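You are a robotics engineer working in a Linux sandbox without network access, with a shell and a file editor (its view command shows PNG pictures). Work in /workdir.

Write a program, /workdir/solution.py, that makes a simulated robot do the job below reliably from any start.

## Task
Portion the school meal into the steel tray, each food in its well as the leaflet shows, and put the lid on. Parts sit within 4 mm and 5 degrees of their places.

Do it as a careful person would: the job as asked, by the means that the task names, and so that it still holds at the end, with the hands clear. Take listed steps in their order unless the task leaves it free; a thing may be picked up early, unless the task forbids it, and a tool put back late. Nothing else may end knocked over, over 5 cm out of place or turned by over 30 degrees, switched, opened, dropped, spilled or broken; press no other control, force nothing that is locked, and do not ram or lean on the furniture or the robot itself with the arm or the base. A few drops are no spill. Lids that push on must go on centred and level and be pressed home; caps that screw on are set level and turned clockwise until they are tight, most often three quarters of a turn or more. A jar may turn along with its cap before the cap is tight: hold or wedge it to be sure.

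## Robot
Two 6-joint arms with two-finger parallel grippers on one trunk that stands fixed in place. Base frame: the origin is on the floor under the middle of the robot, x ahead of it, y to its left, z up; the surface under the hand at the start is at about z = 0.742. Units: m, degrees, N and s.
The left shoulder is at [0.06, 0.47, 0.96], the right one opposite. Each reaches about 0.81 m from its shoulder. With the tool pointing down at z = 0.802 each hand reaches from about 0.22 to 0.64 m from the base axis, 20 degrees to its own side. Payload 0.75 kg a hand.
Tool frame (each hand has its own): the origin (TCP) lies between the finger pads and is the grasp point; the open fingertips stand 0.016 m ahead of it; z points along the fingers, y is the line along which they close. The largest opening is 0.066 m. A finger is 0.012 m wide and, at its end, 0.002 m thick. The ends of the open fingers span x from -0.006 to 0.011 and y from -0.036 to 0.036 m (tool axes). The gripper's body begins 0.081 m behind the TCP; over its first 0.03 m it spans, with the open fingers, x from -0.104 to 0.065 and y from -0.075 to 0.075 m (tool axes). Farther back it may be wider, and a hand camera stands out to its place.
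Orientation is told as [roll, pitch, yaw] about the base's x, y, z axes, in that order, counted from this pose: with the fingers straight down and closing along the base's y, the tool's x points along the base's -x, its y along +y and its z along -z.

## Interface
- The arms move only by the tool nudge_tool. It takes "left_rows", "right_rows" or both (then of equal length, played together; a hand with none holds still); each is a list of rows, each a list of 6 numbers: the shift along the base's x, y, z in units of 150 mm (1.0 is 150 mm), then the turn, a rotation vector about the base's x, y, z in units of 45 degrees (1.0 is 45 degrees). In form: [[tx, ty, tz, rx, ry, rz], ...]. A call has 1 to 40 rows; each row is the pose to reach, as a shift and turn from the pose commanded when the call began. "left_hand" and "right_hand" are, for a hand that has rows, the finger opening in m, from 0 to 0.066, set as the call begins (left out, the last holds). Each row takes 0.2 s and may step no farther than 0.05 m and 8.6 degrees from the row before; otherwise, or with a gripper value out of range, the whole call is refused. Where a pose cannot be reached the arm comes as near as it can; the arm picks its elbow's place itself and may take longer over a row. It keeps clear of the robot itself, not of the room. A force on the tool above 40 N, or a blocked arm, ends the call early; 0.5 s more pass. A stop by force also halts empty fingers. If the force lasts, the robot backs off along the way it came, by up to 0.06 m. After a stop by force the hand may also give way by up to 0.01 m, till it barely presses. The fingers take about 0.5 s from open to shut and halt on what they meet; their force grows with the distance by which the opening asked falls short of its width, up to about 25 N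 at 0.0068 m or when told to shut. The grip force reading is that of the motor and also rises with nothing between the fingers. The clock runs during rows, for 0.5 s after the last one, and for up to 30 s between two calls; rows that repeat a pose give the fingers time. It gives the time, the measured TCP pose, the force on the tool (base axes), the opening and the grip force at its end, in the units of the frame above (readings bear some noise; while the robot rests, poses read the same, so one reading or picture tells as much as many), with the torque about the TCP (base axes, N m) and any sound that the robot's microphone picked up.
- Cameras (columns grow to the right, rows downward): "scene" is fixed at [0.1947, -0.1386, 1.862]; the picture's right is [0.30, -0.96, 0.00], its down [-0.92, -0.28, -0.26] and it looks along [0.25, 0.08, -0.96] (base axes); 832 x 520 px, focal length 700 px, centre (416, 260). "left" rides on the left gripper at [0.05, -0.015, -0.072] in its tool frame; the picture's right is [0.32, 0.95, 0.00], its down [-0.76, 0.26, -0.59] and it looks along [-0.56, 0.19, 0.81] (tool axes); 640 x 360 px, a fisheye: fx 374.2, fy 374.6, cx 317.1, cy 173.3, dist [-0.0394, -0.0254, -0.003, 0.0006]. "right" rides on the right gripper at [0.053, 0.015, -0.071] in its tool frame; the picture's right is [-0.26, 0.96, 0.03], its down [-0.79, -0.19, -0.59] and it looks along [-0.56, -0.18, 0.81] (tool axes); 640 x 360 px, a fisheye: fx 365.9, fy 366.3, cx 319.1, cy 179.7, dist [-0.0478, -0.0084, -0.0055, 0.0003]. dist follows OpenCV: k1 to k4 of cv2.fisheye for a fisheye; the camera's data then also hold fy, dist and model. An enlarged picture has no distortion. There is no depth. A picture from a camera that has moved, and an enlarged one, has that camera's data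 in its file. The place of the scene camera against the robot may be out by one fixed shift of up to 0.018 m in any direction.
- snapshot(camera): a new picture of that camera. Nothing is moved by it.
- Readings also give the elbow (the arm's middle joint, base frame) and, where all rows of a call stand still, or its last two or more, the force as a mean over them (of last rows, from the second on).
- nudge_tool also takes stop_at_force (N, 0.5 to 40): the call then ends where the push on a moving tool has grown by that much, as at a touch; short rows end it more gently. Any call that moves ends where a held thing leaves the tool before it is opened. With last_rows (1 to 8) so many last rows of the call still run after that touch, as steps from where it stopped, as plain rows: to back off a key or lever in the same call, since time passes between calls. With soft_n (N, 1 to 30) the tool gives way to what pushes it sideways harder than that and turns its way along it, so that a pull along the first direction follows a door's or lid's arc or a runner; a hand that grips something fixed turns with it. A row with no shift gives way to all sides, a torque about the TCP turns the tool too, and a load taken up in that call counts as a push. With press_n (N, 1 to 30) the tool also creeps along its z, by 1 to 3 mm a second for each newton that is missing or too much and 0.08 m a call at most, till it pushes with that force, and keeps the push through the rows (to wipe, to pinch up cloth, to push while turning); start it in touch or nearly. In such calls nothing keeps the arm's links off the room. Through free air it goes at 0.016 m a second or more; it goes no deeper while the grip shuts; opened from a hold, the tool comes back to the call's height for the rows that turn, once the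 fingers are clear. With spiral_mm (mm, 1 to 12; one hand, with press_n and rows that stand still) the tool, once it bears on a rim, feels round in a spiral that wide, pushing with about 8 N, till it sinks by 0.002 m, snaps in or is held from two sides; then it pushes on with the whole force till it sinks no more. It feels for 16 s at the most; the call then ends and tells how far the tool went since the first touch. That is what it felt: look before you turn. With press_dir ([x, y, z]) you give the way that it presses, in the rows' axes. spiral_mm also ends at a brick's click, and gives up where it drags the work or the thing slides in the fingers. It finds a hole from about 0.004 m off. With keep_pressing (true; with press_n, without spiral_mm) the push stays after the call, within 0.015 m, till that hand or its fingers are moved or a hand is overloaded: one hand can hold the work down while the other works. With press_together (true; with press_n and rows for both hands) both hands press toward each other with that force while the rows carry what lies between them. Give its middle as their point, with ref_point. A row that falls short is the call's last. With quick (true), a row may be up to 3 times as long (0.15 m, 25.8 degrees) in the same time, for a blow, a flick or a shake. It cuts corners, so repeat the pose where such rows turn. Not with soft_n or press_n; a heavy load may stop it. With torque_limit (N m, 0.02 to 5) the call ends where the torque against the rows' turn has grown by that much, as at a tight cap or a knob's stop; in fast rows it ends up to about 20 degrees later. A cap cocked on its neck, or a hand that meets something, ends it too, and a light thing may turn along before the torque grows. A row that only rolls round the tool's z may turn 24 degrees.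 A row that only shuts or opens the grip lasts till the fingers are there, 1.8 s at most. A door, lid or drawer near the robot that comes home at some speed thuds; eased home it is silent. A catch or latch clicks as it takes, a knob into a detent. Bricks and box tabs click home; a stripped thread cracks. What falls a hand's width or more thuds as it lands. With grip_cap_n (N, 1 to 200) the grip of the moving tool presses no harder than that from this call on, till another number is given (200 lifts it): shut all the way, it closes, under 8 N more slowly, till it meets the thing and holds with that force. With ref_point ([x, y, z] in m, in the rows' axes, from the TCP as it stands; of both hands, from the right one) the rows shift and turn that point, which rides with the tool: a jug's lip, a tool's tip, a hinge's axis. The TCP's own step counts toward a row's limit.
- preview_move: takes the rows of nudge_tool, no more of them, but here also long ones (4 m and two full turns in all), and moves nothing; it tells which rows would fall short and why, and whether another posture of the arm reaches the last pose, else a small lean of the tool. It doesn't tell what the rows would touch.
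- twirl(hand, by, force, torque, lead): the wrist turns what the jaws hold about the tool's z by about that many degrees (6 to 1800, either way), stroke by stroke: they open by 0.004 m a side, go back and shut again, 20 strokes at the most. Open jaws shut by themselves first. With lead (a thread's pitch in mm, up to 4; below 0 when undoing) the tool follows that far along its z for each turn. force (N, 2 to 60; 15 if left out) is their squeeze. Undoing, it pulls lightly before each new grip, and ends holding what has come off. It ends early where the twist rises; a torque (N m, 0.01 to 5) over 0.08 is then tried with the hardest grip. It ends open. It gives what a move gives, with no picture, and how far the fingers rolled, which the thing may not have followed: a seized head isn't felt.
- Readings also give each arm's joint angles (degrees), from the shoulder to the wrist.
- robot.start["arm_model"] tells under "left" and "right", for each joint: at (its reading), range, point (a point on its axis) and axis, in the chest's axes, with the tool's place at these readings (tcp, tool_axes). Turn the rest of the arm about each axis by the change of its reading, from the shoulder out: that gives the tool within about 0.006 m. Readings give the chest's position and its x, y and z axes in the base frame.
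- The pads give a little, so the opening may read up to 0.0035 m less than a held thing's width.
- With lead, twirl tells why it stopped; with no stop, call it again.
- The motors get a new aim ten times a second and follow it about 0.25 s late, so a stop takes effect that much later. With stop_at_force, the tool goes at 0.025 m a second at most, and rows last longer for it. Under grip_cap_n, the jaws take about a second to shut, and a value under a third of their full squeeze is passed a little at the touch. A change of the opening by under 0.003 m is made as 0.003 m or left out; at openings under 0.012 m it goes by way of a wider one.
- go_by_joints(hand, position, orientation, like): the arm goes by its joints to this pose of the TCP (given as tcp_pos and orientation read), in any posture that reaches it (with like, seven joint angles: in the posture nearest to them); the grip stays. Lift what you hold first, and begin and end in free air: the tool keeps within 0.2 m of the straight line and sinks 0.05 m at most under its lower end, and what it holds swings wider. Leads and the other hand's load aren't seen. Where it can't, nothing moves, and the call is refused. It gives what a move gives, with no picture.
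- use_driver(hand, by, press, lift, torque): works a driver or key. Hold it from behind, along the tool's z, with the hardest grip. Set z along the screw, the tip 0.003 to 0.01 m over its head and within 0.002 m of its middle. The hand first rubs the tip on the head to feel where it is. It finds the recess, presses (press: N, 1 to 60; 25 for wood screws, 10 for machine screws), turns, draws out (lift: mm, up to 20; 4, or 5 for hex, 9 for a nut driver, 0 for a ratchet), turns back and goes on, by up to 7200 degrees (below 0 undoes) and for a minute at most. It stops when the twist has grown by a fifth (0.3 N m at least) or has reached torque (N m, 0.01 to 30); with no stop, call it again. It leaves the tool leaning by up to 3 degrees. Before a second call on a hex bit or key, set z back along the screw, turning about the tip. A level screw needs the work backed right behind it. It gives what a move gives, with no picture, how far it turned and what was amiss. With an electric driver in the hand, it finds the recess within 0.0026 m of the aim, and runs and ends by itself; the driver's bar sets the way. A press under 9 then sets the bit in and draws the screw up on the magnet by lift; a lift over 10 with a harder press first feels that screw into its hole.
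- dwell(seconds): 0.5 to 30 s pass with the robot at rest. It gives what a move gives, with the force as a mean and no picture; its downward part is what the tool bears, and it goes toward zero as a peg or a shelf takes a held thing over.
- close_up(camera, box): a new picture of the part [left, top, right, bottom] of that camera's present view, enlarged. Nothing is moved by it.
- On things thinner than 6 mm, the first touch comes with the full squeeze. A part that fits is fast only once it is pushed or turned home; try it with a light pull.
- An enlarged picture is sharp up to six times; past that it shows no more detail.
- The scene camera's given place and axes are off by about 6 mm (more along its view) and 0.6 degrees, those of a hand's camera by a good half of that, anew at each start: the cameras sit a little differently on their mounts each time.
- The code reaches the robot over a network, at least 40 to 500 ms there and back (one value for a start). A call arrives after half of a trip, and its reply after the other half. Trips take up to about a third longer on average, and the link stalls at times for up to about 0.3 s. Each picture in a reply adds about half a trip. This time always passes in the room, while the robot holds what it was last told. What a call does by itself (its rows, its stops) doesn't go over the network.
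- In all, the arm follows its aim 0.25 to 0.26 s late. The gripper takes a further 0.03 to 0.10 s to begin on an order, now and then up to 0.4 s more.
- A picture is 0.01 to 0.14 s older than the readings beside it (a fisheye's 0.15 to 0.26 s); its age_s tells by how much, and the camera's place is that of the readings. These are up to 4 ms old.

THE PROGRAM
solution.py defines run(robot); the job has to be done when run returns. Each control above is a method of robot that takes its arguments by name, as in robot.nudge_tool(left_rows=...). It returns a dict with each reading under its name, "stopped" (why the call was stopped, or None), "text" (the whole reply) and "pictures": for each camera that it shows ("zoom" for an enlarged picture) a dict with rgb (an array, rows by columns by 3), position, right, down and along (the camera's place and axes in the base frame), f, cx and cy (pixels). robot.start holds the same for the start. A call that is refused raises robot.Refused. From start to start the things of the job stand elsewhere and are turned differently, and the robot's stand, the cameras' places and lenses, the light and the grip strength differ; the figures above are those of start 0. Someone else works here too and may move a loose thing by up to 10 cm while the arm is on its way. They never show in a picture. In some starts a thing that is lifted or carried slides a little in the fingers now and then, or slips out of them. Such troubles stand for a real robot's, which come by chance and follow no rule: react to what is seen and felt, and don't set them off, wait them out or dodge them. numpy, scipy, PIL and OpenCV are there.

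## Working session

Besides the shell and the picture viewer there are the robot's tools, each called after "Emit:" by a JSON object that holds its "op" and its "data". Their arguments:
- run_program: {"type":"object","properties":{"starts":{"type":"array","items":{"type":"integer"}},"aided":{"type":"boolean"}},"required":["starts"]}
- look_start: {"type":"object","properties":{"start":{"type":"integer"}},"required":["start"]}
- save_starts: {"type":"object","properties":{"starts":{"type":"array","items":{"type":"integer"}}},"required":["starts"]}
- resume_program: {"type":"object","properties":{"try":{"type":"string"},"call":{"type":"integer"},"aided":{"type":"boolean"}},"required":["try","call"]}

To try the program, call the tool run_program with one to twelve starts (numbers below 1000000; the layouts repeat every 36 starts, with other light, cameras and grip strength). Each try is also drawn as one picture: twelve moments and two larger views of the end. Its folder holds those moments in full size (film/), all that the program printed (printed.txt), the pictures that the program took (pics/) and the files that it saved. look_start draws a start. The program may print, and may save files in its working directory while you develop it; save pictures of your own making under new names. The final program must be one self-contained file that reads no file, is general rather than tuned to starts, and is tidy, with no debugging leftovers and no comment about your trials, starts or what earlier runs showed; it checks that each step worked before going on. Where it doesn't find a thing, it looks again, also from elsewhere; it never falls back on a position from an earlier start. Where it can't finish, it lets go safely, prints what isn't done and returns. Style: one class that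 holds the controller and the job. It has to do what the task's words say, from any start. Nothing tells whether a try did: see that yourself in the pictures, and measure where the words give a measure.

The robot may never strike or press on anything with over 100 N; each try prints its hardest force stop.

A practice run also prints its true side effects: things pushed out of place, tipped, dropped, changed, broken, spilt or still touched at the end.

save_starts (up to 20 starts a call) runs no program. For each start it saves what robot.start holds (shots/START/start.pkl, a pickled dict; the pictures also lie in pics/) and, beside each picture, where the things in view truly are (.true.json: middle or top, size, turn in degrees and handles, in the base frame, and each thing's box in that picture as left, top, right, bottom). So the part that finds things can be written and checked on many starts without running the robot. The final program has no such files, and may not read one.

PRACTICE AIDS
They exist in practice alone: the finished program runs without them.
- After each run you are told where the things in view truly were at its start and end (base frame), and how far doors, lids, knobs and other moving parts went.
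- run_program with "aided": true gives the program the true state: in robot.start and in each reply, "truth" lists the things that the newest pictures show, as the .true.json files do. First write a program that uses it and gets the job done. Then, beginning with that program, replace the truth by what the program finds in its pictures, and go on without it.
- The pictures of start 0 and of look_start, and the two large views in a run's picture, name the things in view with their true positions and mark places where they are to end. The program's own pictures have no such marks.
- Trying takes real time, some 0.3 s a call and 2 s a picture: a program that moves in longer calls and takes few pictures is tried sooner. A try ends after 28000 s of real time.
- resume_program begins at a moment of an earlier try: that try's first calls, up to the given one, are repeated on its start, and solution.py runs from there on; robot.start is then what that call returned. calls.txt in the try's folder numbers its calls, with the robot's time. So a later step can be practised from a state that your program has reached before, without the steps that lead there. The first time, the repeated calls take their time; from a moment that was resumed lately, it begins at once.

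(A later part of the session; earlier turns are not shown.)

```bash
cd /workdir && awk '$2>620 && $2<1000' runs/088_start1049/calls.txt | grep -v nudge | awk '{printf "%s:%s:%s ", $1,$2,substr($4,1,2)}'; echo; cat tile.py; grep -n "def off_colour" -A16 src/b_things.py; grep -n "def likeness" -A22 src/*.py; grep -n "^COLOUR" -A8 src/*.py; grep -n "def look" -A32 src/d_class.py; cat dev/t112.py
```

```text
220:629.5:cl 221:630.0:cl 222:630.4:cl 224:636.4:cl 225:636.9:cl 227:645.7:cl 232:655.4:cl 234:658.6:cl 235:659.0:cl 236:659.5:cl 248:682.2:cl 249:682.7:cl 250:683.2:cl 252:689.2:cl 253:689.6:cl 255:698.2:cl 259:705.7:cl 261:714.1:cl 262:714.5:cl 263:715.0:cl 277:743.1:cl 278:743.6:cl 280:749.9:cl 281:750.4:cl 285:762.8:go 287:767.6:cl 289:773.9:cl 291:779.2:cl 294:790.5:cl 296:796.6:cl 298:805.5:cl 301:825.1:cl 304:835.5:cl 307:851.4:cl 308:861.1:cl 309:861.5:cl 310:861.9:cl 311:862.4:cl 314:872.6:cl 316:880.0:cl 319:891.0:cl 321:903.1:cl 322:903.7:cl 323:904.2:cl 324:904.6:cl 326:926.7:cl 330:934.2:cl 332:936.8:cl 333:937.2:cl 334:937.6:cl 343:955.4:cl 344:955.9:cl 345:956.4:cl 346:956.8:cl 348:962.9:cl 349:963.3:cl 351:972.8:cl 356:982.0:cl 358:984.8:cl 359:985.2:cl 360:985.7:cl 
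import sys,cv2,numpy as np
# tile.py cols height files...
cols,H=int(sys.argv[1]),int(sys.argv[2]);fs=sys.argv[3:];rot='-r' in fs;fs=[f for f in fs if f!='-r']
ims=[]
for f in fs:
    i=cv2.imread(f)
    if rot and i.shape[1]!=832:i=i[::-1,::-1]
    i=cv2.resize(i,(i.shape[1]*H//i.shape[0],H),interpolation=cv2.INTER_AREA)
    cv2.putText(i,f.split('/')[-1][:-4],(4,14),0,.5,(0,255,255),1);ims.append(i)
rows=[np.hstack(ims[i:i+cols]) for i in range(0,len(ims),cols)]
W=max(r.shape[1] for r in rows)
cv2.imwrite('v/a.png',np.vstack([np.pad(r,((0,0),(0,W-r.shape[1]),(0,0))) for r in rows]))
336:def off_colour(food, views):
337-    """How far the tint that is seen at a food's place is from the one that it should have."""
338-    points = middle_of(food) + np.dstack(grid(*[np.linspace(-0.009, 0.009, 4)] * 3))
339-    seen = [colours_at(view, project(view, points))[sample(view.mask, project(view, points)) > 0]
340-            for view in views]
341-    return tint_angle(np.median(np.vstack(seen + [[0, 9, 0]]), 0), food.kind)
342-
343-
344-def patches(kind, views, middle, half, heights=(0,)):
345-    """Points round a middle at which the views show a patch of a food's colour, clearest first."""
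346-    points, scores = [], []
347-    for height in heights:
348-        plan = plan_view(views, np.add(middle, [0, 0, height]), half, 0.003)
349-        alike = sum(trust * np.exp(-(tint_angle(rgb, kind) / 22) ** 2)
350-                    * np.minimum(rgb[..., 0] / COLOUR[kind][0], 1) for rgb, trust in plan.layers)
351-        alike /= sum(trust for _, trust in plan.layers) + 0.01
352-        spot, surround = (ndimage.gaussian_filter(alike, width) for width in (3.5, 10))
src/b_things.py:129:def likeness(rgb, look):
src/b_things.py-130-    """From 0 to 1, how much each pixel has the given look."""
src/b_things.py-131-    red, green, blue = np.moveaxis(np.log(rgb + 8), -1, 0)
src/b_things.py-132-    score = {'dark': lambda: (4.5 - green) / 10, 'bright': lambda: (green - 4.6) / 10,
src/b_things.py-133-             'table': lambda: np.minimum(green - red - 0.13, green - blue + 0.1),
src/b_things.py-134-             'steel': lambda: red - green + 0.14,
src/b_things.py-135-             'blue': lambda: np.minimum(blue - green - 0.14, blue - red - 0.35),
src/b_things.py-136-             'warm': lambda: 0.5 * (red - blue + 0.25),
src/b_things.py-137-             'orange': lambda: red - np.maximum(green, blue) - 0.13}[look]()
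src/b_things.py-138-    return np.clip(0.5 + 5 * score, 0, 1)
src/b_things.py-139-
src/b_things.py-140-
src/b_things.py-141-def plan_view(views, middle, half, cell):
src/b_things.py-142-    """The views' colours on a level plane round a point, and how far each is to be trusted."""
src/b_things.py-143-    x, y = np.meshgrid(*[np.arange(-round(h / cell), round(h / cell) + 1) * cell for h in half],
src/b_things.py-144-                       indexing='ij')
src/b_things.py-145-    points = np.dstack([x, y, 0 * x]) + middle
src/b_things.py-146-    layers = []
src/b_things.py-147-    for view in views:
src/b_things.py-148-        pixels, sight = project(view, points), view.pose[:3, 3] - points
src/b_things.py-149-        trust = sample(view.mask, pixels) * (sight[..., 2] / norm(sight, axis=2)) ** 3
src/b_things.py-150-        layers.append((colours_at(view, pixels), trust.astype(np.float32)))
src/b_things.py-151-    return SimpleNamespace(points=points, cell=cell, layers=layers)
src/b_things.py:72:COLOUR = {'rice': (200, 196, 188), 'corn': (200, 175, 85), 'tempeh': (170, 130, 75),
src/b_things.py-73-          'melon': (190, 85, 85), 'drumstick': (120, 85, 58)}
src/b_things.py-74-GLARE = 220  # brighter colours may have been clipped by the camera
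src/b_things.py-75-# The least share of a food's outline that must lie on edges; less will do for rice against steel.
src/b_things.py-76-RECOGNISED, FAINT = 0.58, 0.45
src/b_things.py-77-
src/b_things.py-78-
src/b_things.py-79-def thing_at(kind, pose, scale=1.0):
src/b_things.py-80-    """A thing; its token makes it equal to itself alone."""
254:    def look(self, camera, target, radius):
255-        """A picture centred on a point, showing about that radius round it."""
256-        if camera == 'scene':
257-            stated = self.stated_pose(self.robot.start['pictures'][camera])
258-            eye = displaced(stated, self.errors[-6:])
259-        else:
260-            eye = self.pose(camera) @ self.camera_on_hand(camera)
261-        x, y, z = carry(inv(eye), np.array([target]))[0]
262-        if camera == 'scene':
263-            return self.picture(camera, (x / z, y / z), 1.6 * radius / z)
264-        above = max(-y / z - 0.47, 0)  # a window's middle can't lie above the fisheye's picture
265-        return self.picture(camera, (x / z, y / z + above), min(1.1 * (radius / z + above), 1.2))
266-
267-    def viewpoint(self, hand, target, height, unlike=None):
268-        """Joint angles that show a point to the hand's camera, beside the fingers, from above."""
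269-        bearing = np.degrees(np.arctan2(*(target - SHOULDER[hand])[1::-1]))
270-        slant, yaw = grid((0, 12, 24, 36, 48), np.arange(-180, 180, 15))
271-        poses = (level(*target, bearing) @ turn('y', -slant) @ level(0, 0, height, yaw)
272-                 @ TOOL_DOWN @ turn('y', 6) @ shift(*-self.camera_on_hand(hand)[:3, 3]))
273-        joints = self.joints_for(hand, poses)
274-        cost = slant + 0.1 * np.abs(joints[:, 3]) + 0.03 * np.abs(joints[:, 5])
275-        cost += 0.05 * np.abs(joints - self.joints(hand)).max(1) + self.wariness(hand, joints)
276-        if unlike is not None:
277-            cost += 40 * (np.abs(joints[:, 5] - unlike[5]) < 70)
278-        usable = (in_range(joints, 3) & (joints[:, 2] > 29) & (joints[:, 4] > 15)
279-                  & (np.abs(joints[:, 3]) < 100))
280-        if not usable.any():
281-            raise RuntimeError(f'the {hand} hand finds no place to look from')
282-        return joints[np.argmin(np.where(usable, cost, np.inf))]
283-
284-    def overlook(self, hand, target, radius, height=0.36, unlike=None, aside=0.0):
285-        self.park(OTHER[hand])
286-        joints = self.viewpoint(hand, target + aside, height, unlike)
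"""unaided runs: measure all foods in the last hand picture of the open tray. args: start numbers"""
from off import *
import json
ims=[]
for s in sys.argv[1:]:
    d=sorted(glob.glob('runs/*_start'+s))[-1];t=[list(map(float,l.split(';')[0].split()[1:])) for l in open('dev/ends.txt') if l.split()[0]==s][-1]
    tt=[x for g in glob.glob('shots/%d/pics/*.true.json'%(int(s)%36)) for x in json.load(open(g))['things'] if x['name']==NAMES['tray']][0];sc=tt['size'][1]/.285;z=tt['foot_top_z'][0]
    mid=np.array([t[0]/1e3,t[1]/1e3,z]);n=0
    for f in sorted(glob.glob(d+'/pics/*_zoom.json'),key=lambda f:-int(os.path.basename(f).split('_')[0]))[:60]:
        c=json.load(open(f));P=MealPacker.stated_pose(c)
        if not 1.0<P[2,3]<1.3:continue
        rgb=cv2.imread(f[:-4]+'png')[...,::-1].astype(np.float32)
        v=SimpleNamespace(pose=P,focal=c['f'],centre=np.array([c['cx'],c['cy']])-.5,raw=rgb,gain=1,mask=np.ones(rgb.shape[:2],np.uint8))
        tray=locate('tray',[sc],[v],mid,(.25,.25),(.01,0),enough=.4)
        if not tray or abs(wrap(yaw_of(tray.pose)-t[2]-90))>15:continue
        for r in(.008,.004):tray=fit(tray,[v],(.004,.004,.01,3,3,2,0),r)
        if tray.match<.6:continue
        o=[];F=[]
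        for k,x,y,zz in MENU[:6]+MENU[7:]:
            p=tray.pose@shift(*np.array([x,y,zz+4])*sc/1e3);g=fit(thing_at(k,p,sc),[v],(.003,.003,0,0,0,4*(PERIOD[k]>15),0),.006);F.append(thing_at(k,p,sc));e=difference(p,g.pose)
            o.append('%s%.1f/%.0f(%.1f)'%(k[0],1e3*norm(e[:3]),abs(e[5]),g.match)+(str((1e3*e[:3]@p[:3,:2]).round(1)) if os.environ.get('V') else ''))
        print(s,os.path.basename(f),'%.2f'%tray.match,*o);n+=1
        if n==1:ims.append(crop(v,middle_of(tray),.17,450,F))
        if n==2:break
show(ims,3)
```

```bash
cd /workdir && ls runs/088_start1049/pics | sort -n | awk -F_ '$1>=225 && $1<=350 && /png/' | tr '\n' ' '; P=runs/088_start1049/pics; python tile.py 4 320 $(for n in 227 250 253 255 278 281 291 301 326 346 349 234; do ls $P/${n}_zoom.png; done); grep -v '#DEV' src/b_things.py | sed -n '100,128p;152,375p'; grep -n "def picture" -A32 src/d_class.py
```

```text
225_zoom.png 236_zoom.png 240_zoom.png 241_zoom.png 242_zoom.png 255_zoom.png 256_zoom.png 257_zoom.png 260_zoom.png 261_zoom.png 263_zoom.png 268_zoom.png 270_zoom.png 271_zoom.png 272_zoom.png 285_zoom.png 286_zoom.png 287_zoom.png 289_zoom.png 290_zoom.png 292_zoom.png 297_zoom.png 299_zoom.png 300_zoom.png 301_zoom.png 316_zoom.png 317_zoom.png 319_zoom.png 320_zoom.png 326_zoom.png 328_zoom.png 330_zoom.png 334_zoom.png 336_zoom.png 338_zoom.png 341_zoom.png 345_zoom.png 348_zoom.png 349_zoom.png 350_zoom.png 
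def lies_in(thing, vessel):
    return np.all(np.abs(carry(inv(vessel.pose), middle_of(thing))[0, :2]) < half_size(vessel)[:2])


def fallen(food):
    return food.pose[2, 2] < 0.9


def misfit(thing, pose):
    """How far a thing is from a pose, in multiples of what the task allows.

    Its height, which is seen less well, counts half."""
    change = difference(thing.pose, pose)
    spin = wrap(yaw_of(pose) - yaw_of(thing.pose), PERIOD[thing.kind]) * (PERIOD[thing.kind] > 15)
    tilt = np.degrees(norm(thing.pose[:3, 2] - pose[:3, 2]))
    return max(norm(change[:3] * [1, 1, 0.5]) / 0.004, np.hypot(spin, tilt) / 5)


# ------------------------------------------------------------------------------------ seeing

def without(view, things):
    """A view with these things masked."""
    masked = SimpleNamespace(**{**vars(view), 'mask': view.mask.copy()})
    for thing in things:
        blank_out(masked, body(thing))
    return masked




def evidence(plan, look):
    total = sum(trust * likeness(rgb, look) for rgb, trust in plan.layers)
    return (total + 0.01) / (sum(trust for _, trust in plan.layers) + 0.02)


def search(plan, thing, yaws):
    """For each yaw and each cell of a plan view, how well a thing's outlines would fit there."""
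    side = int(norm(body(thing)[:, :2], axis=1).max() / plan.cell) + 6
    stamps = {}
    for points, look in SHAPES[thing.kind]:
        inside = np.zeros((2 * side + 1,) * 2, np.uint8)
        corners = carry(thing.pose, points * thing.scale)[:, 1::-1] / plan.cell + side
        cv2.fillConvexPoly(inside, cv2.convexHull((16 * corners).astype(np.int32)), 1, shift=4)
        stamps[look] = np.maximum(stamps.get(look, 0), inside.astype(np.float32))
    scores = np.zeros((len(yaws),) + plan.points.shape[:2], np.float32)
    for look, inside in stamps.items():
        stamp = inside - cv2.GaussianBlur(inside, None, 2)
        stamp *= {'dark': 4, 'orange': 0.3}.get(look, 1) / np.maximum(stamp, 0).sum()
        seen = evidence(plan, look)
        for score, yaw in zip(scores, yaws):
            spin = cv2.getRotationMatrix2D((side, side), float(yaw), 1)
            score += cv2.filter2D(seen, -1, cv2.warpAffine(stamp, spin, stamp.shape))
    return scores


def outline(view, thing, spacing):
    """Points on a thing's outlines in one view, their outward directions and their contrasts."""
    hulls, found = [], []
    for points, look in SHAPES[thing.kind]:
        pixels = project(view, carry(thing.pose, points * thing.scale)).astype(np.float32)
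        loop = cv2.convexHull(pixels, returnPoints=False).ravel()
        loop = np.r_[loop, loop[0]]
        sides = np.diff(points[loop], axis=0)
        ends = np.cumsum(norm(sides, axis=1) + 1e-9)
        along = np.linspace(0, ends[-1], max(int(ends[-1] / spacing), 12), endpoint=False) + 1e-4
        i = np.searchsorted(ends, along)
        back = (ends[i] - along) / (norm(sides[i], axis=1) + 1e-9)
        outward = np.diff(pixels[loop], axis=0)[i, ::-1] * [1, -1]
        found.append(np.c_[points[loop[i + 1]] - sides[i] * back[:, None],
                           outward / (norm(outward, axis=1, keepdims=True) + 1e-9),
                           np.tile(CONTRAST[look], (len(i), 1))])
        hulls.append(pixels[loop])
    if thing.kind == 'drumstick':
        for i, hull in enumerate(hulls[::-1]):
            pixels = project(view, carry(thing.pose, found[i][:, :3] * thing.scale))
            found[i] = found[i][[cv2.pointPolygonTest(hull, tuple(p), False) < 0 for p in pixels]]
    return np.hsplit(np.vstack(found), [3, 5])


def adjusted(thing, change):
    """A thing shifted, turned about its middle, and scaled."""
    middle = shift(z=half_size(thing)[2] / 2)
    return thing_at(thing.kind, displaced(thing.pose @ middle, change[:6]) @ inv(middle),
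                    thing.scale + change[6])


def edge_profiles(view, thing, spread, offsets):
    """Edge strength across the outline, and how far each unit of spread would move the outline."""
    points, outward, weights = outline(view, thing, 0.003 if half_size(thing)[0] < 0.1 else 0.007)
    placed = [carry(t.pose, points * t.scale)
              for t in [thing] + [adjusted(thing, 0.01 * change) for change in np.diag(spread)]]
    pixels = project(view, np.array(placed))
    pixel_size = (norm(rays(view, pixels[0] + outward) - rays(view, pixels[0]), axis=1)
                  * norm(placed[0] - view.pose[:3, 3], axis=1))
    slopes = 100 * np.sum((pixels[1:] - pixels[0]) * outward, 2).T * pixel_size[:, None]
    taps = pixels[0][:, None] + outward[:, None] * (offsets / pixel_size[:, None])[..., None]
    along = (outward[:, ::-1] * [0.0005, -0.0005] / pixel_size[:, None])[:, None]
    colours = np.mean([colours_at(view, taps + step * along) for step in range(-2, 3)], 0)
    blur = max(1.3, 0.6 * np.median(pixel_size) / (offsets[1] - offsets[0]))

    def fall(profile):
        return -2.5 * blur * ndimage.gaussian_filter1d(profile, blur, 1, order=1, mode='nearest')
    if thing.kind in COLOUR:  # steel mirrors the food's own colour, so any change counts
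        change = fall(np.log(colours + 12))
        edges = norm(1.5 * change - 0.92 * change.mean(2, keepdims=True), axis=2)
        edges -= ndimage.gaussian_filter1d(edges, 4 * blur, mode='nearest')
    else:
        light = np.minimum(colours.mean((1, 2)), colours[:, -len(offsets) // 3:].mean((1, 2))) + 15
        edges = fall(np.sum(colours * weights[:, None], 2) / light[:, None])
    clear = ndimage.minimum_filter1d(sample(view.mask, taps), int(4 * blur) + 1)
    visible = clear[:, len(offsets) // 2] > 0
    return (edges * clear)[visible], slopes[visible], pixel_size[visible], [visible.mean()]


def fit(thing, views, spread, reach, hidden_by=()):
    """Moves a thing's model onto its outlines in the views.

    spread tells how unsure x, y, z, the three turns and the scale are, and reach how far off the
    outlines may be. The result's match is the share of the outline in view that lies on an edge,
    and its seen how many whole outlines' worth were in view."""
    spread, state, views = np.array(spread), np.zeros(7), [without(v, hidden_by) for v in views]
    for stage, span in enumerate(np.maximum(reach * np.array([1, 0.6, 0.35, 0.2, 0.1]), 0.0025)):
        offsets = np.linspace(-1.3, 1.3, 53) * span
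        now = adjusted(thing, state * spread)
        profiles = [edge_profiles(view, now, spread, offsets) for view in views]
        if sum(len(profile[0]) for profile in profiles) < 8:
            return thing_at(thing.kind, thing.pose, thing.scale)
        edges, slopes, pixel_size, seen = map(np.concatenate, zip(*profiles))
        strength, rows = np.tanh(np.maximum(edges, 0) / 0.2), np.arange(len(edges))
        if stage == 0:
            steps = np.zeros((15 * 15 * 9, 7))
            steps[:, [0, 1, 5]] = np.transpose(grid(*[np.linspace(-1, 1, n) for n in (15, 15, 9)]))
            steps *= np.minimum(span / (np.abs(slopes).max(0) + 1e-9), 2.5)
            nearby, pitch = ndimage.maximum_filter1d(strength, 5), offsets[1] - offsets[0]
            taps = (np.clip(part @ slopes.T / pitch + 26.5, 0, 52) for part in in_parts(steps, 200))
            worth = np.hstack([nearby[rows, tap.astype(int)].mean(1) for tap in taps])
            state += steps[np.argmax(worth - 0.003 * np.sum(steps ** 2, 1))]
            continue
        peaks = strength * (edges == ndimage.maximum_filter1d(edges, 7))
        best = np.argmax(peaks * np.exp(-2 * (offsets / span) ** 2), 1)
        found, noise = offsets[best], np.hypot(span / 6, 0.6 * pixel_size)
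        step = np.zeros(7)
        for slack in (3, 2, 1.5, 1, 1):
            miss = (found - slopes @ step) / noise / slack
            weighted = slopes.T * peaks[rows, best] / noise ** 2 / (1 + miss ** 2 / 2) ** 2 / 4
            step = np.linalg.solve(weighted @ slopes + np.eye(7), weighted @ found - state)
        state += step
    result = adjusted(thing, state * spread)
    close = np.abs(found - slopes @ step) < np.hypot(0.0012, pixel_size)
    result.match, result.seen = np.mean(close & (peaks[rows, best] > 0.25)), seen.sum()
    return result


def steepness(view, thing):
    """1 for a view from straight above a thing, 0 for one from its side."""
    sight = view.pose[:3, 3] - thing.pose[:3, 3]
    return sight[2] / norm(sight)


def steep_views(views, thing, most=8):
    """The views that show most of a thing from above."""
    def worth(view):
        return sample(view.mask, project(view, body(thing)[None])).mean() * steepness(view, thing)
    return [view for view in sorted(views, key=worth, reverse=True)[:most] if worth(view) > 0.1]


def sightings(kind, scale, views, middle, half, count):
    """The likeliest places of a thing on a level area, each with a few of its likeliest yaws."""
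    thing, large = thing_at(kind, np.eye(4), scale), kind not in COLOUR
    top = half_size(thing)[2] * (1 if large else 0.7)
    plan = plan_view(views, np.add(middle, [0, 0, top]), half, 0.004 if large else 0.002)
    yaws = np.arange(0, PERIOD[kind], 4 if large else 15)
    scores = search(plan, thing, yaws)
    for _ in range(count):
        _, i, j = np.unravel_index(scores.argmax(), scores.shape)
        near = np.s_[:, max(i - 10, 0):i + 11, max(j - 10, 0):j + 11]
        for _ in range(int(yaws[-1] // 90) + 1):
            k, i, j = np.unravel_index(scores[near].argmax(), scores[near].shape)
            scores[near][np.abs(wrap(yaws - yaws[k])) < 50] = -1
            yield thing_at(kind, level(*plan.points[near[1:]][i, j, :2], middle[2], yaws[k]), scale)


def has_sticker(lid, views):
    """Whether any view shows the orange sticker, which tells the lid from the tray."""
    points = carry(lid.pose, np.r_[disc(6, 15.5), disc(13, 15.5)])[None]
    return any(np.median(likeness(colours_at(view, project(view, points)), 'orange')) > 0.7
               for view in views)


def locate(kind, scales, views, middle, half, unsure=(0.0, 0.0), hidden_by=(), enough=0.52):
    """Finds the tray, lid or pan; None if it fails. unsure is the spread of height and scale."""
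    found = []
    for scale in scales:
        for thing in sightings(kind, scale, views, middle, half, 3):
            chosen = steep_views(views, thing)
            for reach in (0.022, 0.008):
                thing = fit(thing, chosen, (0.01, 0.01, unsure[0], 0, 0, 3, unsure[1]), reach,
                            hidden_by)
            genuine = kind != 'lid' or has_sticker(thing, chosen)
            found.append((genuine * thing.match * min(thing.seen / 1.2, 1), thing))
    worth, best = max(found, key=lambda option: option[0])
    return best if worth > enough else None


def tint_angle(rgb, kind):
    """The angle between the tint of these colours and that of a kind of food."""
    seen, wanted = (np.log((colour + 1.0) / (colour[..., 1:2] + 1)) + [0, 0.25, 0]
                    for colour in (np.minimum(rgb, GLARE), np.array(COLOUR[kind])))
    return np.degrees(np.arccos(seen @ wanted / (norm(seen, axis=-1) * norm(wanted) + 1e-6)))


def off_colour(food, views):
    """How far the tint that is seen at a food's place is from the one that it should have."""
    points = middle_of(food) + np.dstack(grid(*[np.linspace(-0.009, 0.009, 4)] * 3))
    seen = [colours_at(view, project(view, points))[sample(view.mask, project(view, points)) > 0]
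            for view in views]
    return tint_angle(np.median(np.vstack(seen + [[0, 9, 0]]), 0), food.kind)


def patches(kind, views, middle, half, heights=(0,)):
    """Points round a middle at which the views show a patch of a food's colour, clearest first."""
    points, scores = [], []
    for height in heights:
        plan = plan_view(views, np.add(middle, [0, 0, height]), half, 0.003)
        alike = sum(trust * np.exp(-(tint_angle(rgb, kind) / 22) ** 2)
                    * np.minimum(rgb[..., 0] / COLOUR[kind][0], 1) for rgb, trust in plan.layers)
        alike /= sum(trust for _, trust in plan.layers) + 0.01
        spot, surround = (ndimage.gaussian_filter(alike, width) for width in (3.5, 10))
        scores.append(spot - 0.6 * surround)
        points.append(plan.points)
    scores = np.array(scores)
    peaks = (scores == ndimage.maximum_filter(scores, 13)) & (scores > 0.05)
    return np.array(points)[peaks][np.argsort(-scores[peaks])]


def rated(food, views):
    """A food whose match is mostly taken view by view, as cameras may disagree by millimetres."""
    singly = [fit(food, [view], (0.002, 0.002, 0, 0, 0, 0, 0), 0.005) for view in views]
    match = np.average([one.match for one in singly], weights=[one.seen + 1e-6 for one in singly])
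    food.match += 0.75 * (match - food.match)
    return food


def tumbled(kind, scale, views, point, table):
    """The best fit of a food that lies in any attitude near a point; upright ones are favoured."""
    options = []
    for foot, yaw in product((WELL_FLOOR, PAN_RIM, RIM), range(0, PERIOD[kind], 24)):
        options.append((thing_at(kind, level(*point[:2], table + foot, yaw), scale), 0))
    for tilt, toward, yaw in product((45, 90), range(0, 360, 45), range(0, PERIOD[kind], 45)):
        food = thing_at(kind, turn('z', toward) @ turn('y', tilt) @ turn('z', yaw), scale)
        food.pose = shift(*point - middle_of(food)) @ food.pose
        options.append((food, 12))
213:    def picture(self, camera, middle=(0, -0.3), half=1.1):
214-        """An enlarged picture of a window that is given in tangents from the camera's axis."""
215-        lens = self.robot.start['pictures'][camera]
216-        size = np.array(np.shape(lens['rgb'])[1::-1])
217-        aspect = size[1] / size[0] if camera == 'scene' else 0.02
218-        corners = np.array(middle) + np.outer([-half, half], [1, aspect])
219-        if camera != 'scene':
220-            tangent = norm(corners, axis=1, keepdims=True)
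221-            corners *= np.arctan(tangent) / tangent
222-        box = np.sort([lens['cx'], lens['cy']] + lens['f'] * corners, 0)
223-        extent = np.clip(box[1] - box[0], 24, size)
224-        first = np.clip(box.mean(0) - extent / 2, 0, size - extent)
225-        reply = self.robot.close_up(camera=camera, box=[int(b) for b in (*first, *first + extent)])
226-        shot = reply['pictures']['zoom']
227-        view = SimpleNamespace(camera=camera, raw=np.asarray(shot['rgb'], np.uint8),
228-                               stated=self.stated_pose(shot), focal=shot['f'],
229-                               centre=np.array([shot['cx'], shot['cy']]) - 0.5)
230-        if camera == 'scene':
231-            view.limbs = self.limbs('left') + self.limbs('right')
232-        else:
233-            view.opening = self.gap(camera)
234-            view.joints = inverse(camera, view.stated @ inv(self.mount[camera]),
235-                                  self.flipped(camera))
236-        return self.develop(view)
237-
238-    def develop(self, view):
239-        """Gives a picture its true pose and colours, and a mask that leaves the robot out."""
240-        view.pose = self.camera_pose(view)
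241-        view.gain = self.gain[view.camera].astype(np.float32)
242-        view.mask = np.ones(view.raw.shape[:2], np.uint8)
243-        if view.camera == 'scene':
244-            for limb in view.limbs:
245-                blank_out(view, limb)ls: cannot access 'runs/088_start1049/pics/227_zoom.png': No such file or directory
ls: cannot access 'runs/088_start1049/pics/250_zoom.png': No such file or directory
ls: cannot access 'runs/088_start1049/pics/253_zoom.png': No such file or directory
ls: cannot access 'runs/088_start1049/pics/278_zoom.png': No such file or directory
ls: cannot access 'runs/088_start1049/pics/281_zoom.png': No such file or directory
ls: cannot access 'runs/088_start1049/pics/291_zoom.png': No such file or directory
ls: cannot access 'runs/088_start1049/pics/346_zoom.png': No such file or directory
ls: cannot access 'runs/088_start1049/pics/234_zoom.png': No such file or directory
```

View /workdir/v/a.png

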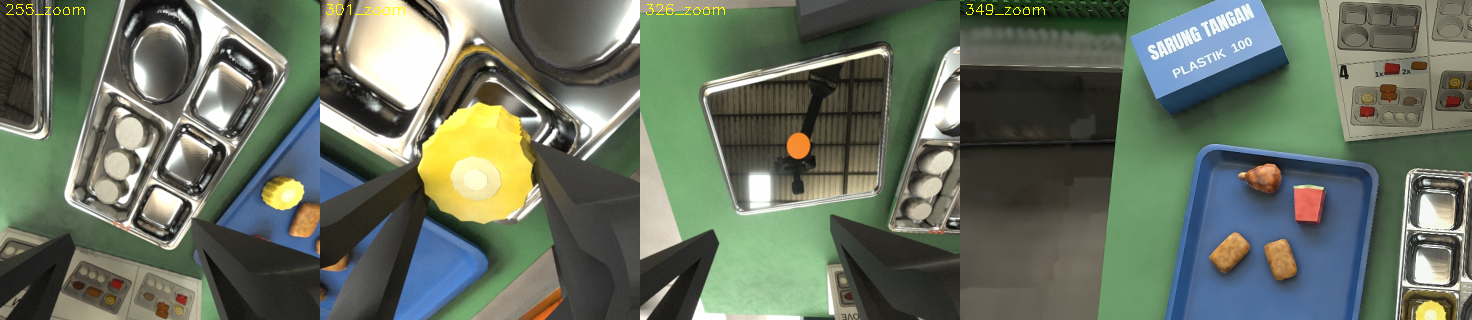

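```bash
cd /workdir && P=runs/088_start1049/pics; python tile.py 4 400 $(for n in 285 287 289 290 316 317 319 320 ; do ls $P/${n}_zoom.png; done); grep -n "def colours_at" -A6 src/*.py; sed -n 1,60p dev/off.py
```

```text
src/a_head.py:174:def colours_at(view, pixels):
src/a_head.py-175-    return sample(view.raw, pixels) * view.gain
src/a_head.py-176-
src/a_head.py-177-
src/a_head.py-178-def blank_out(view, points):
src/a_head.py-179-    """Clears the part of a view's mask that the convex body with these points covers."""
src/a_head.py-180-    points = points[carry(inv(view.pose), points)[:, 2] > 0.01]
"""offline helpers: load(run dir) -> (packer with calibration, views, log)"""
import sys,glob,pickle,time,os
os.chdir('/workdir')
exec(compile(''.join(open(f).read() for f in sorted(glob.glob('src/*.py'))),'/workdir/v/all.py','exec'))
open('v/all.py','w').write(''.join(open(f).read() for f in sorted(glob.glob('src/*.py'))))
np.set_printoptions(precision=2,suppress=True,linewidth=170)
def unpack(r):return dict(r,pictures={k:dict(c,rgb=cv2.imdecode(c['rgb'],1)) for k,c in r['pictures'].items()})
class Fake:
    Refused=KeyError
    def close_up(s,**kw):return s.next
def load(d,pick=None):
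    D=pickle.load(open(d+'/log.pkl','rb'));L=D['log'];f=Fake();f.start=unpack(L[0][2]);m=MealPacker(f);m.say=m.note=lambda *a:None;m.errors=D['errors'];V=[];m.extra=D.get('extra')
    for i,(n,kw,r) in enumerate(L):
        if isinstance(r,str):continue
        if 'left_tcp_pos' in r:m.reading=r
        if n=='close_up' and (pick is None or pick(i,len(V))):
            f.next=unpack(r);v=m.picture(kw['camera'],(0,0.1),1);v.call=i;v.truth=r.get('truth');V.append(v)
    m.balance_colours(V[:24])
    return m,[m.develop(v) for v in V],L
def truths(L,name):
    for n,kw,r in L:
        t=[x for x in (r.get('truth',[]) if not isinstance(r,str) else []) if x['name']==name]
        if t:return t
def show(ims,cols,H=None,f='v/a.png'):
    out=[]
    for i in ims:
        i=np.clip(i,0,255).astype(np.uint8);i=cv2.cvtColor(i,cv2.COLOR_GRAY2BGR if i.ndim==2 else cv2.COLOR_RGB2BGR)
        out.append(cv2.resize(i,(i.shape[1]*H//i.shape[0],H),interpolation=cv2.INTER_AREA) if H else i)
    rows=[np.hstack(out[i:i+cols]) for i in range(0,len(out),cols)];W=max(r.shape[1] for r in rows)
    cv2.imwrite(f,np.vstack([np.pad(r,((0,0),(0,W-r.shape[1]),(0,0))) for r in rows]))
def dots(im,uv,col=(255,0,255),r=1):
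    for p in np.clip(np.reshape(uv,(-1,2)),-99,9999):cv2.circle(im,(int(round(p[0]*8)),int(round(p[1]*8))),int(r*8),col,-1,cv2.LINE_AA,3)
    return im
if os.path.exists('v/a.png'):os.remove('v/a.png')

NAMES={'tray':'school meal tray','lid':'school meal tray lid','pan':'serving pan','rice':'rice round','corn':'corn cob piece','tempeh':'tempeh block','melon':'watermelon piece','drumstick':'fried drumstick'}
YAW0={'tray':90,'lid':90,'pan':90,'melon':90}
def true_pose(kind,t):return level(*t['centre'][:2],t['foot_top_z'][0],t['yaw']+YAW0.get(kind,0))
def draw(v,things,im=None,col=(255,0,255)):
    im=np.ascontiguousarray(np.clip(v.raw*v.gain,0,255).astype(np.uint8)) if im is None else im
    for t in things:dots(im,project(v,carry(t.pose,outline(v,t,0.004)[0]*t.scale)),col,.7)
    return im
def crop(v,p,r,n=300,things=()):
    z=p-v.pose[:3,3];d=norm(z);z=z/d;x=np.cross(v.pose[:3,1],z);x/=norm(x);y=np.cross(z,x)
    X,Y=np.meshgrid(np.linspace(-r,r,n),np.linspace(-r,r,n));im=(v.raw*v.gain).clip(0,255).astype(np.uint8)
    im=np.ascontiguousarray(sample(im,project(v,p+X[...,None]*x+Y[...,None]*y)))
    P=np.eye(4);P[:3]=np.c_[x,y,z,v.pose[:3,3]];w=SimpleNamespace(pose=P,centre=np.full(2,n/2-.5),focal=d*n/2/r)
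    for t,c in zip(things,[(255,0,255),(0,255,255),(255,255,0)]*5):draw(w,[t],im,c)
    return im
def loadx(d):
    m,V,L=load(d);C={v.call:v for v in V}
    return m,C,L,[(c,SimpleNamespace(**a),SimpleNamespace(**b)) for c,a,b in m.extra]
def replay(L):
    """per nudge: (call, hand, commanded joint path, measured joints, kw, reading)"""
    m=MealPacker.__new__(MealPacker);m.reading=L[0][2];aim={h:m.read_tcp(h) for h in HANDS};o=[]
    for i,(n,kw,r) in enumerate(L):
        if isinstance(r,str) or n not in('nudge_tool','go_by_joints'):continue
        m.reading=r
        if n=='go_by_joints':aim[kw['hand']]=frame(kw['position'],Rotation.from_euler('xyz',kw['orientation'],degrees=True))@TOOL_DOWN;continue
        h='left' if 'left_rows' in kw else 'right';P=np.array([displaced(aim[h],np.array(x)*np.repeat([.15,45],3)) for x in kw[h+'_rows']]);aim[h]=P[-1]
```

View /workdir/v/a.png

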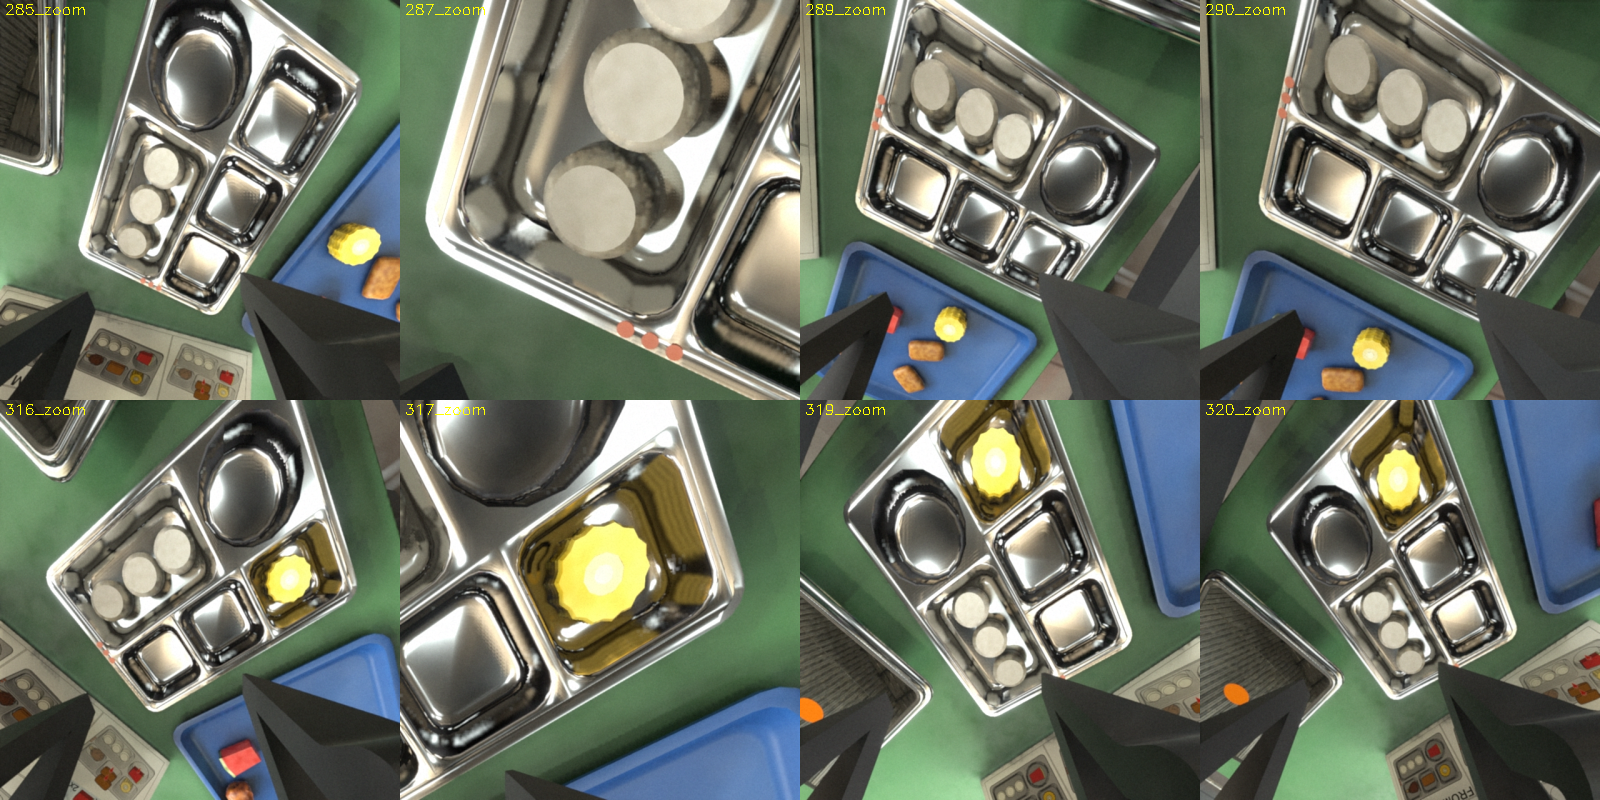

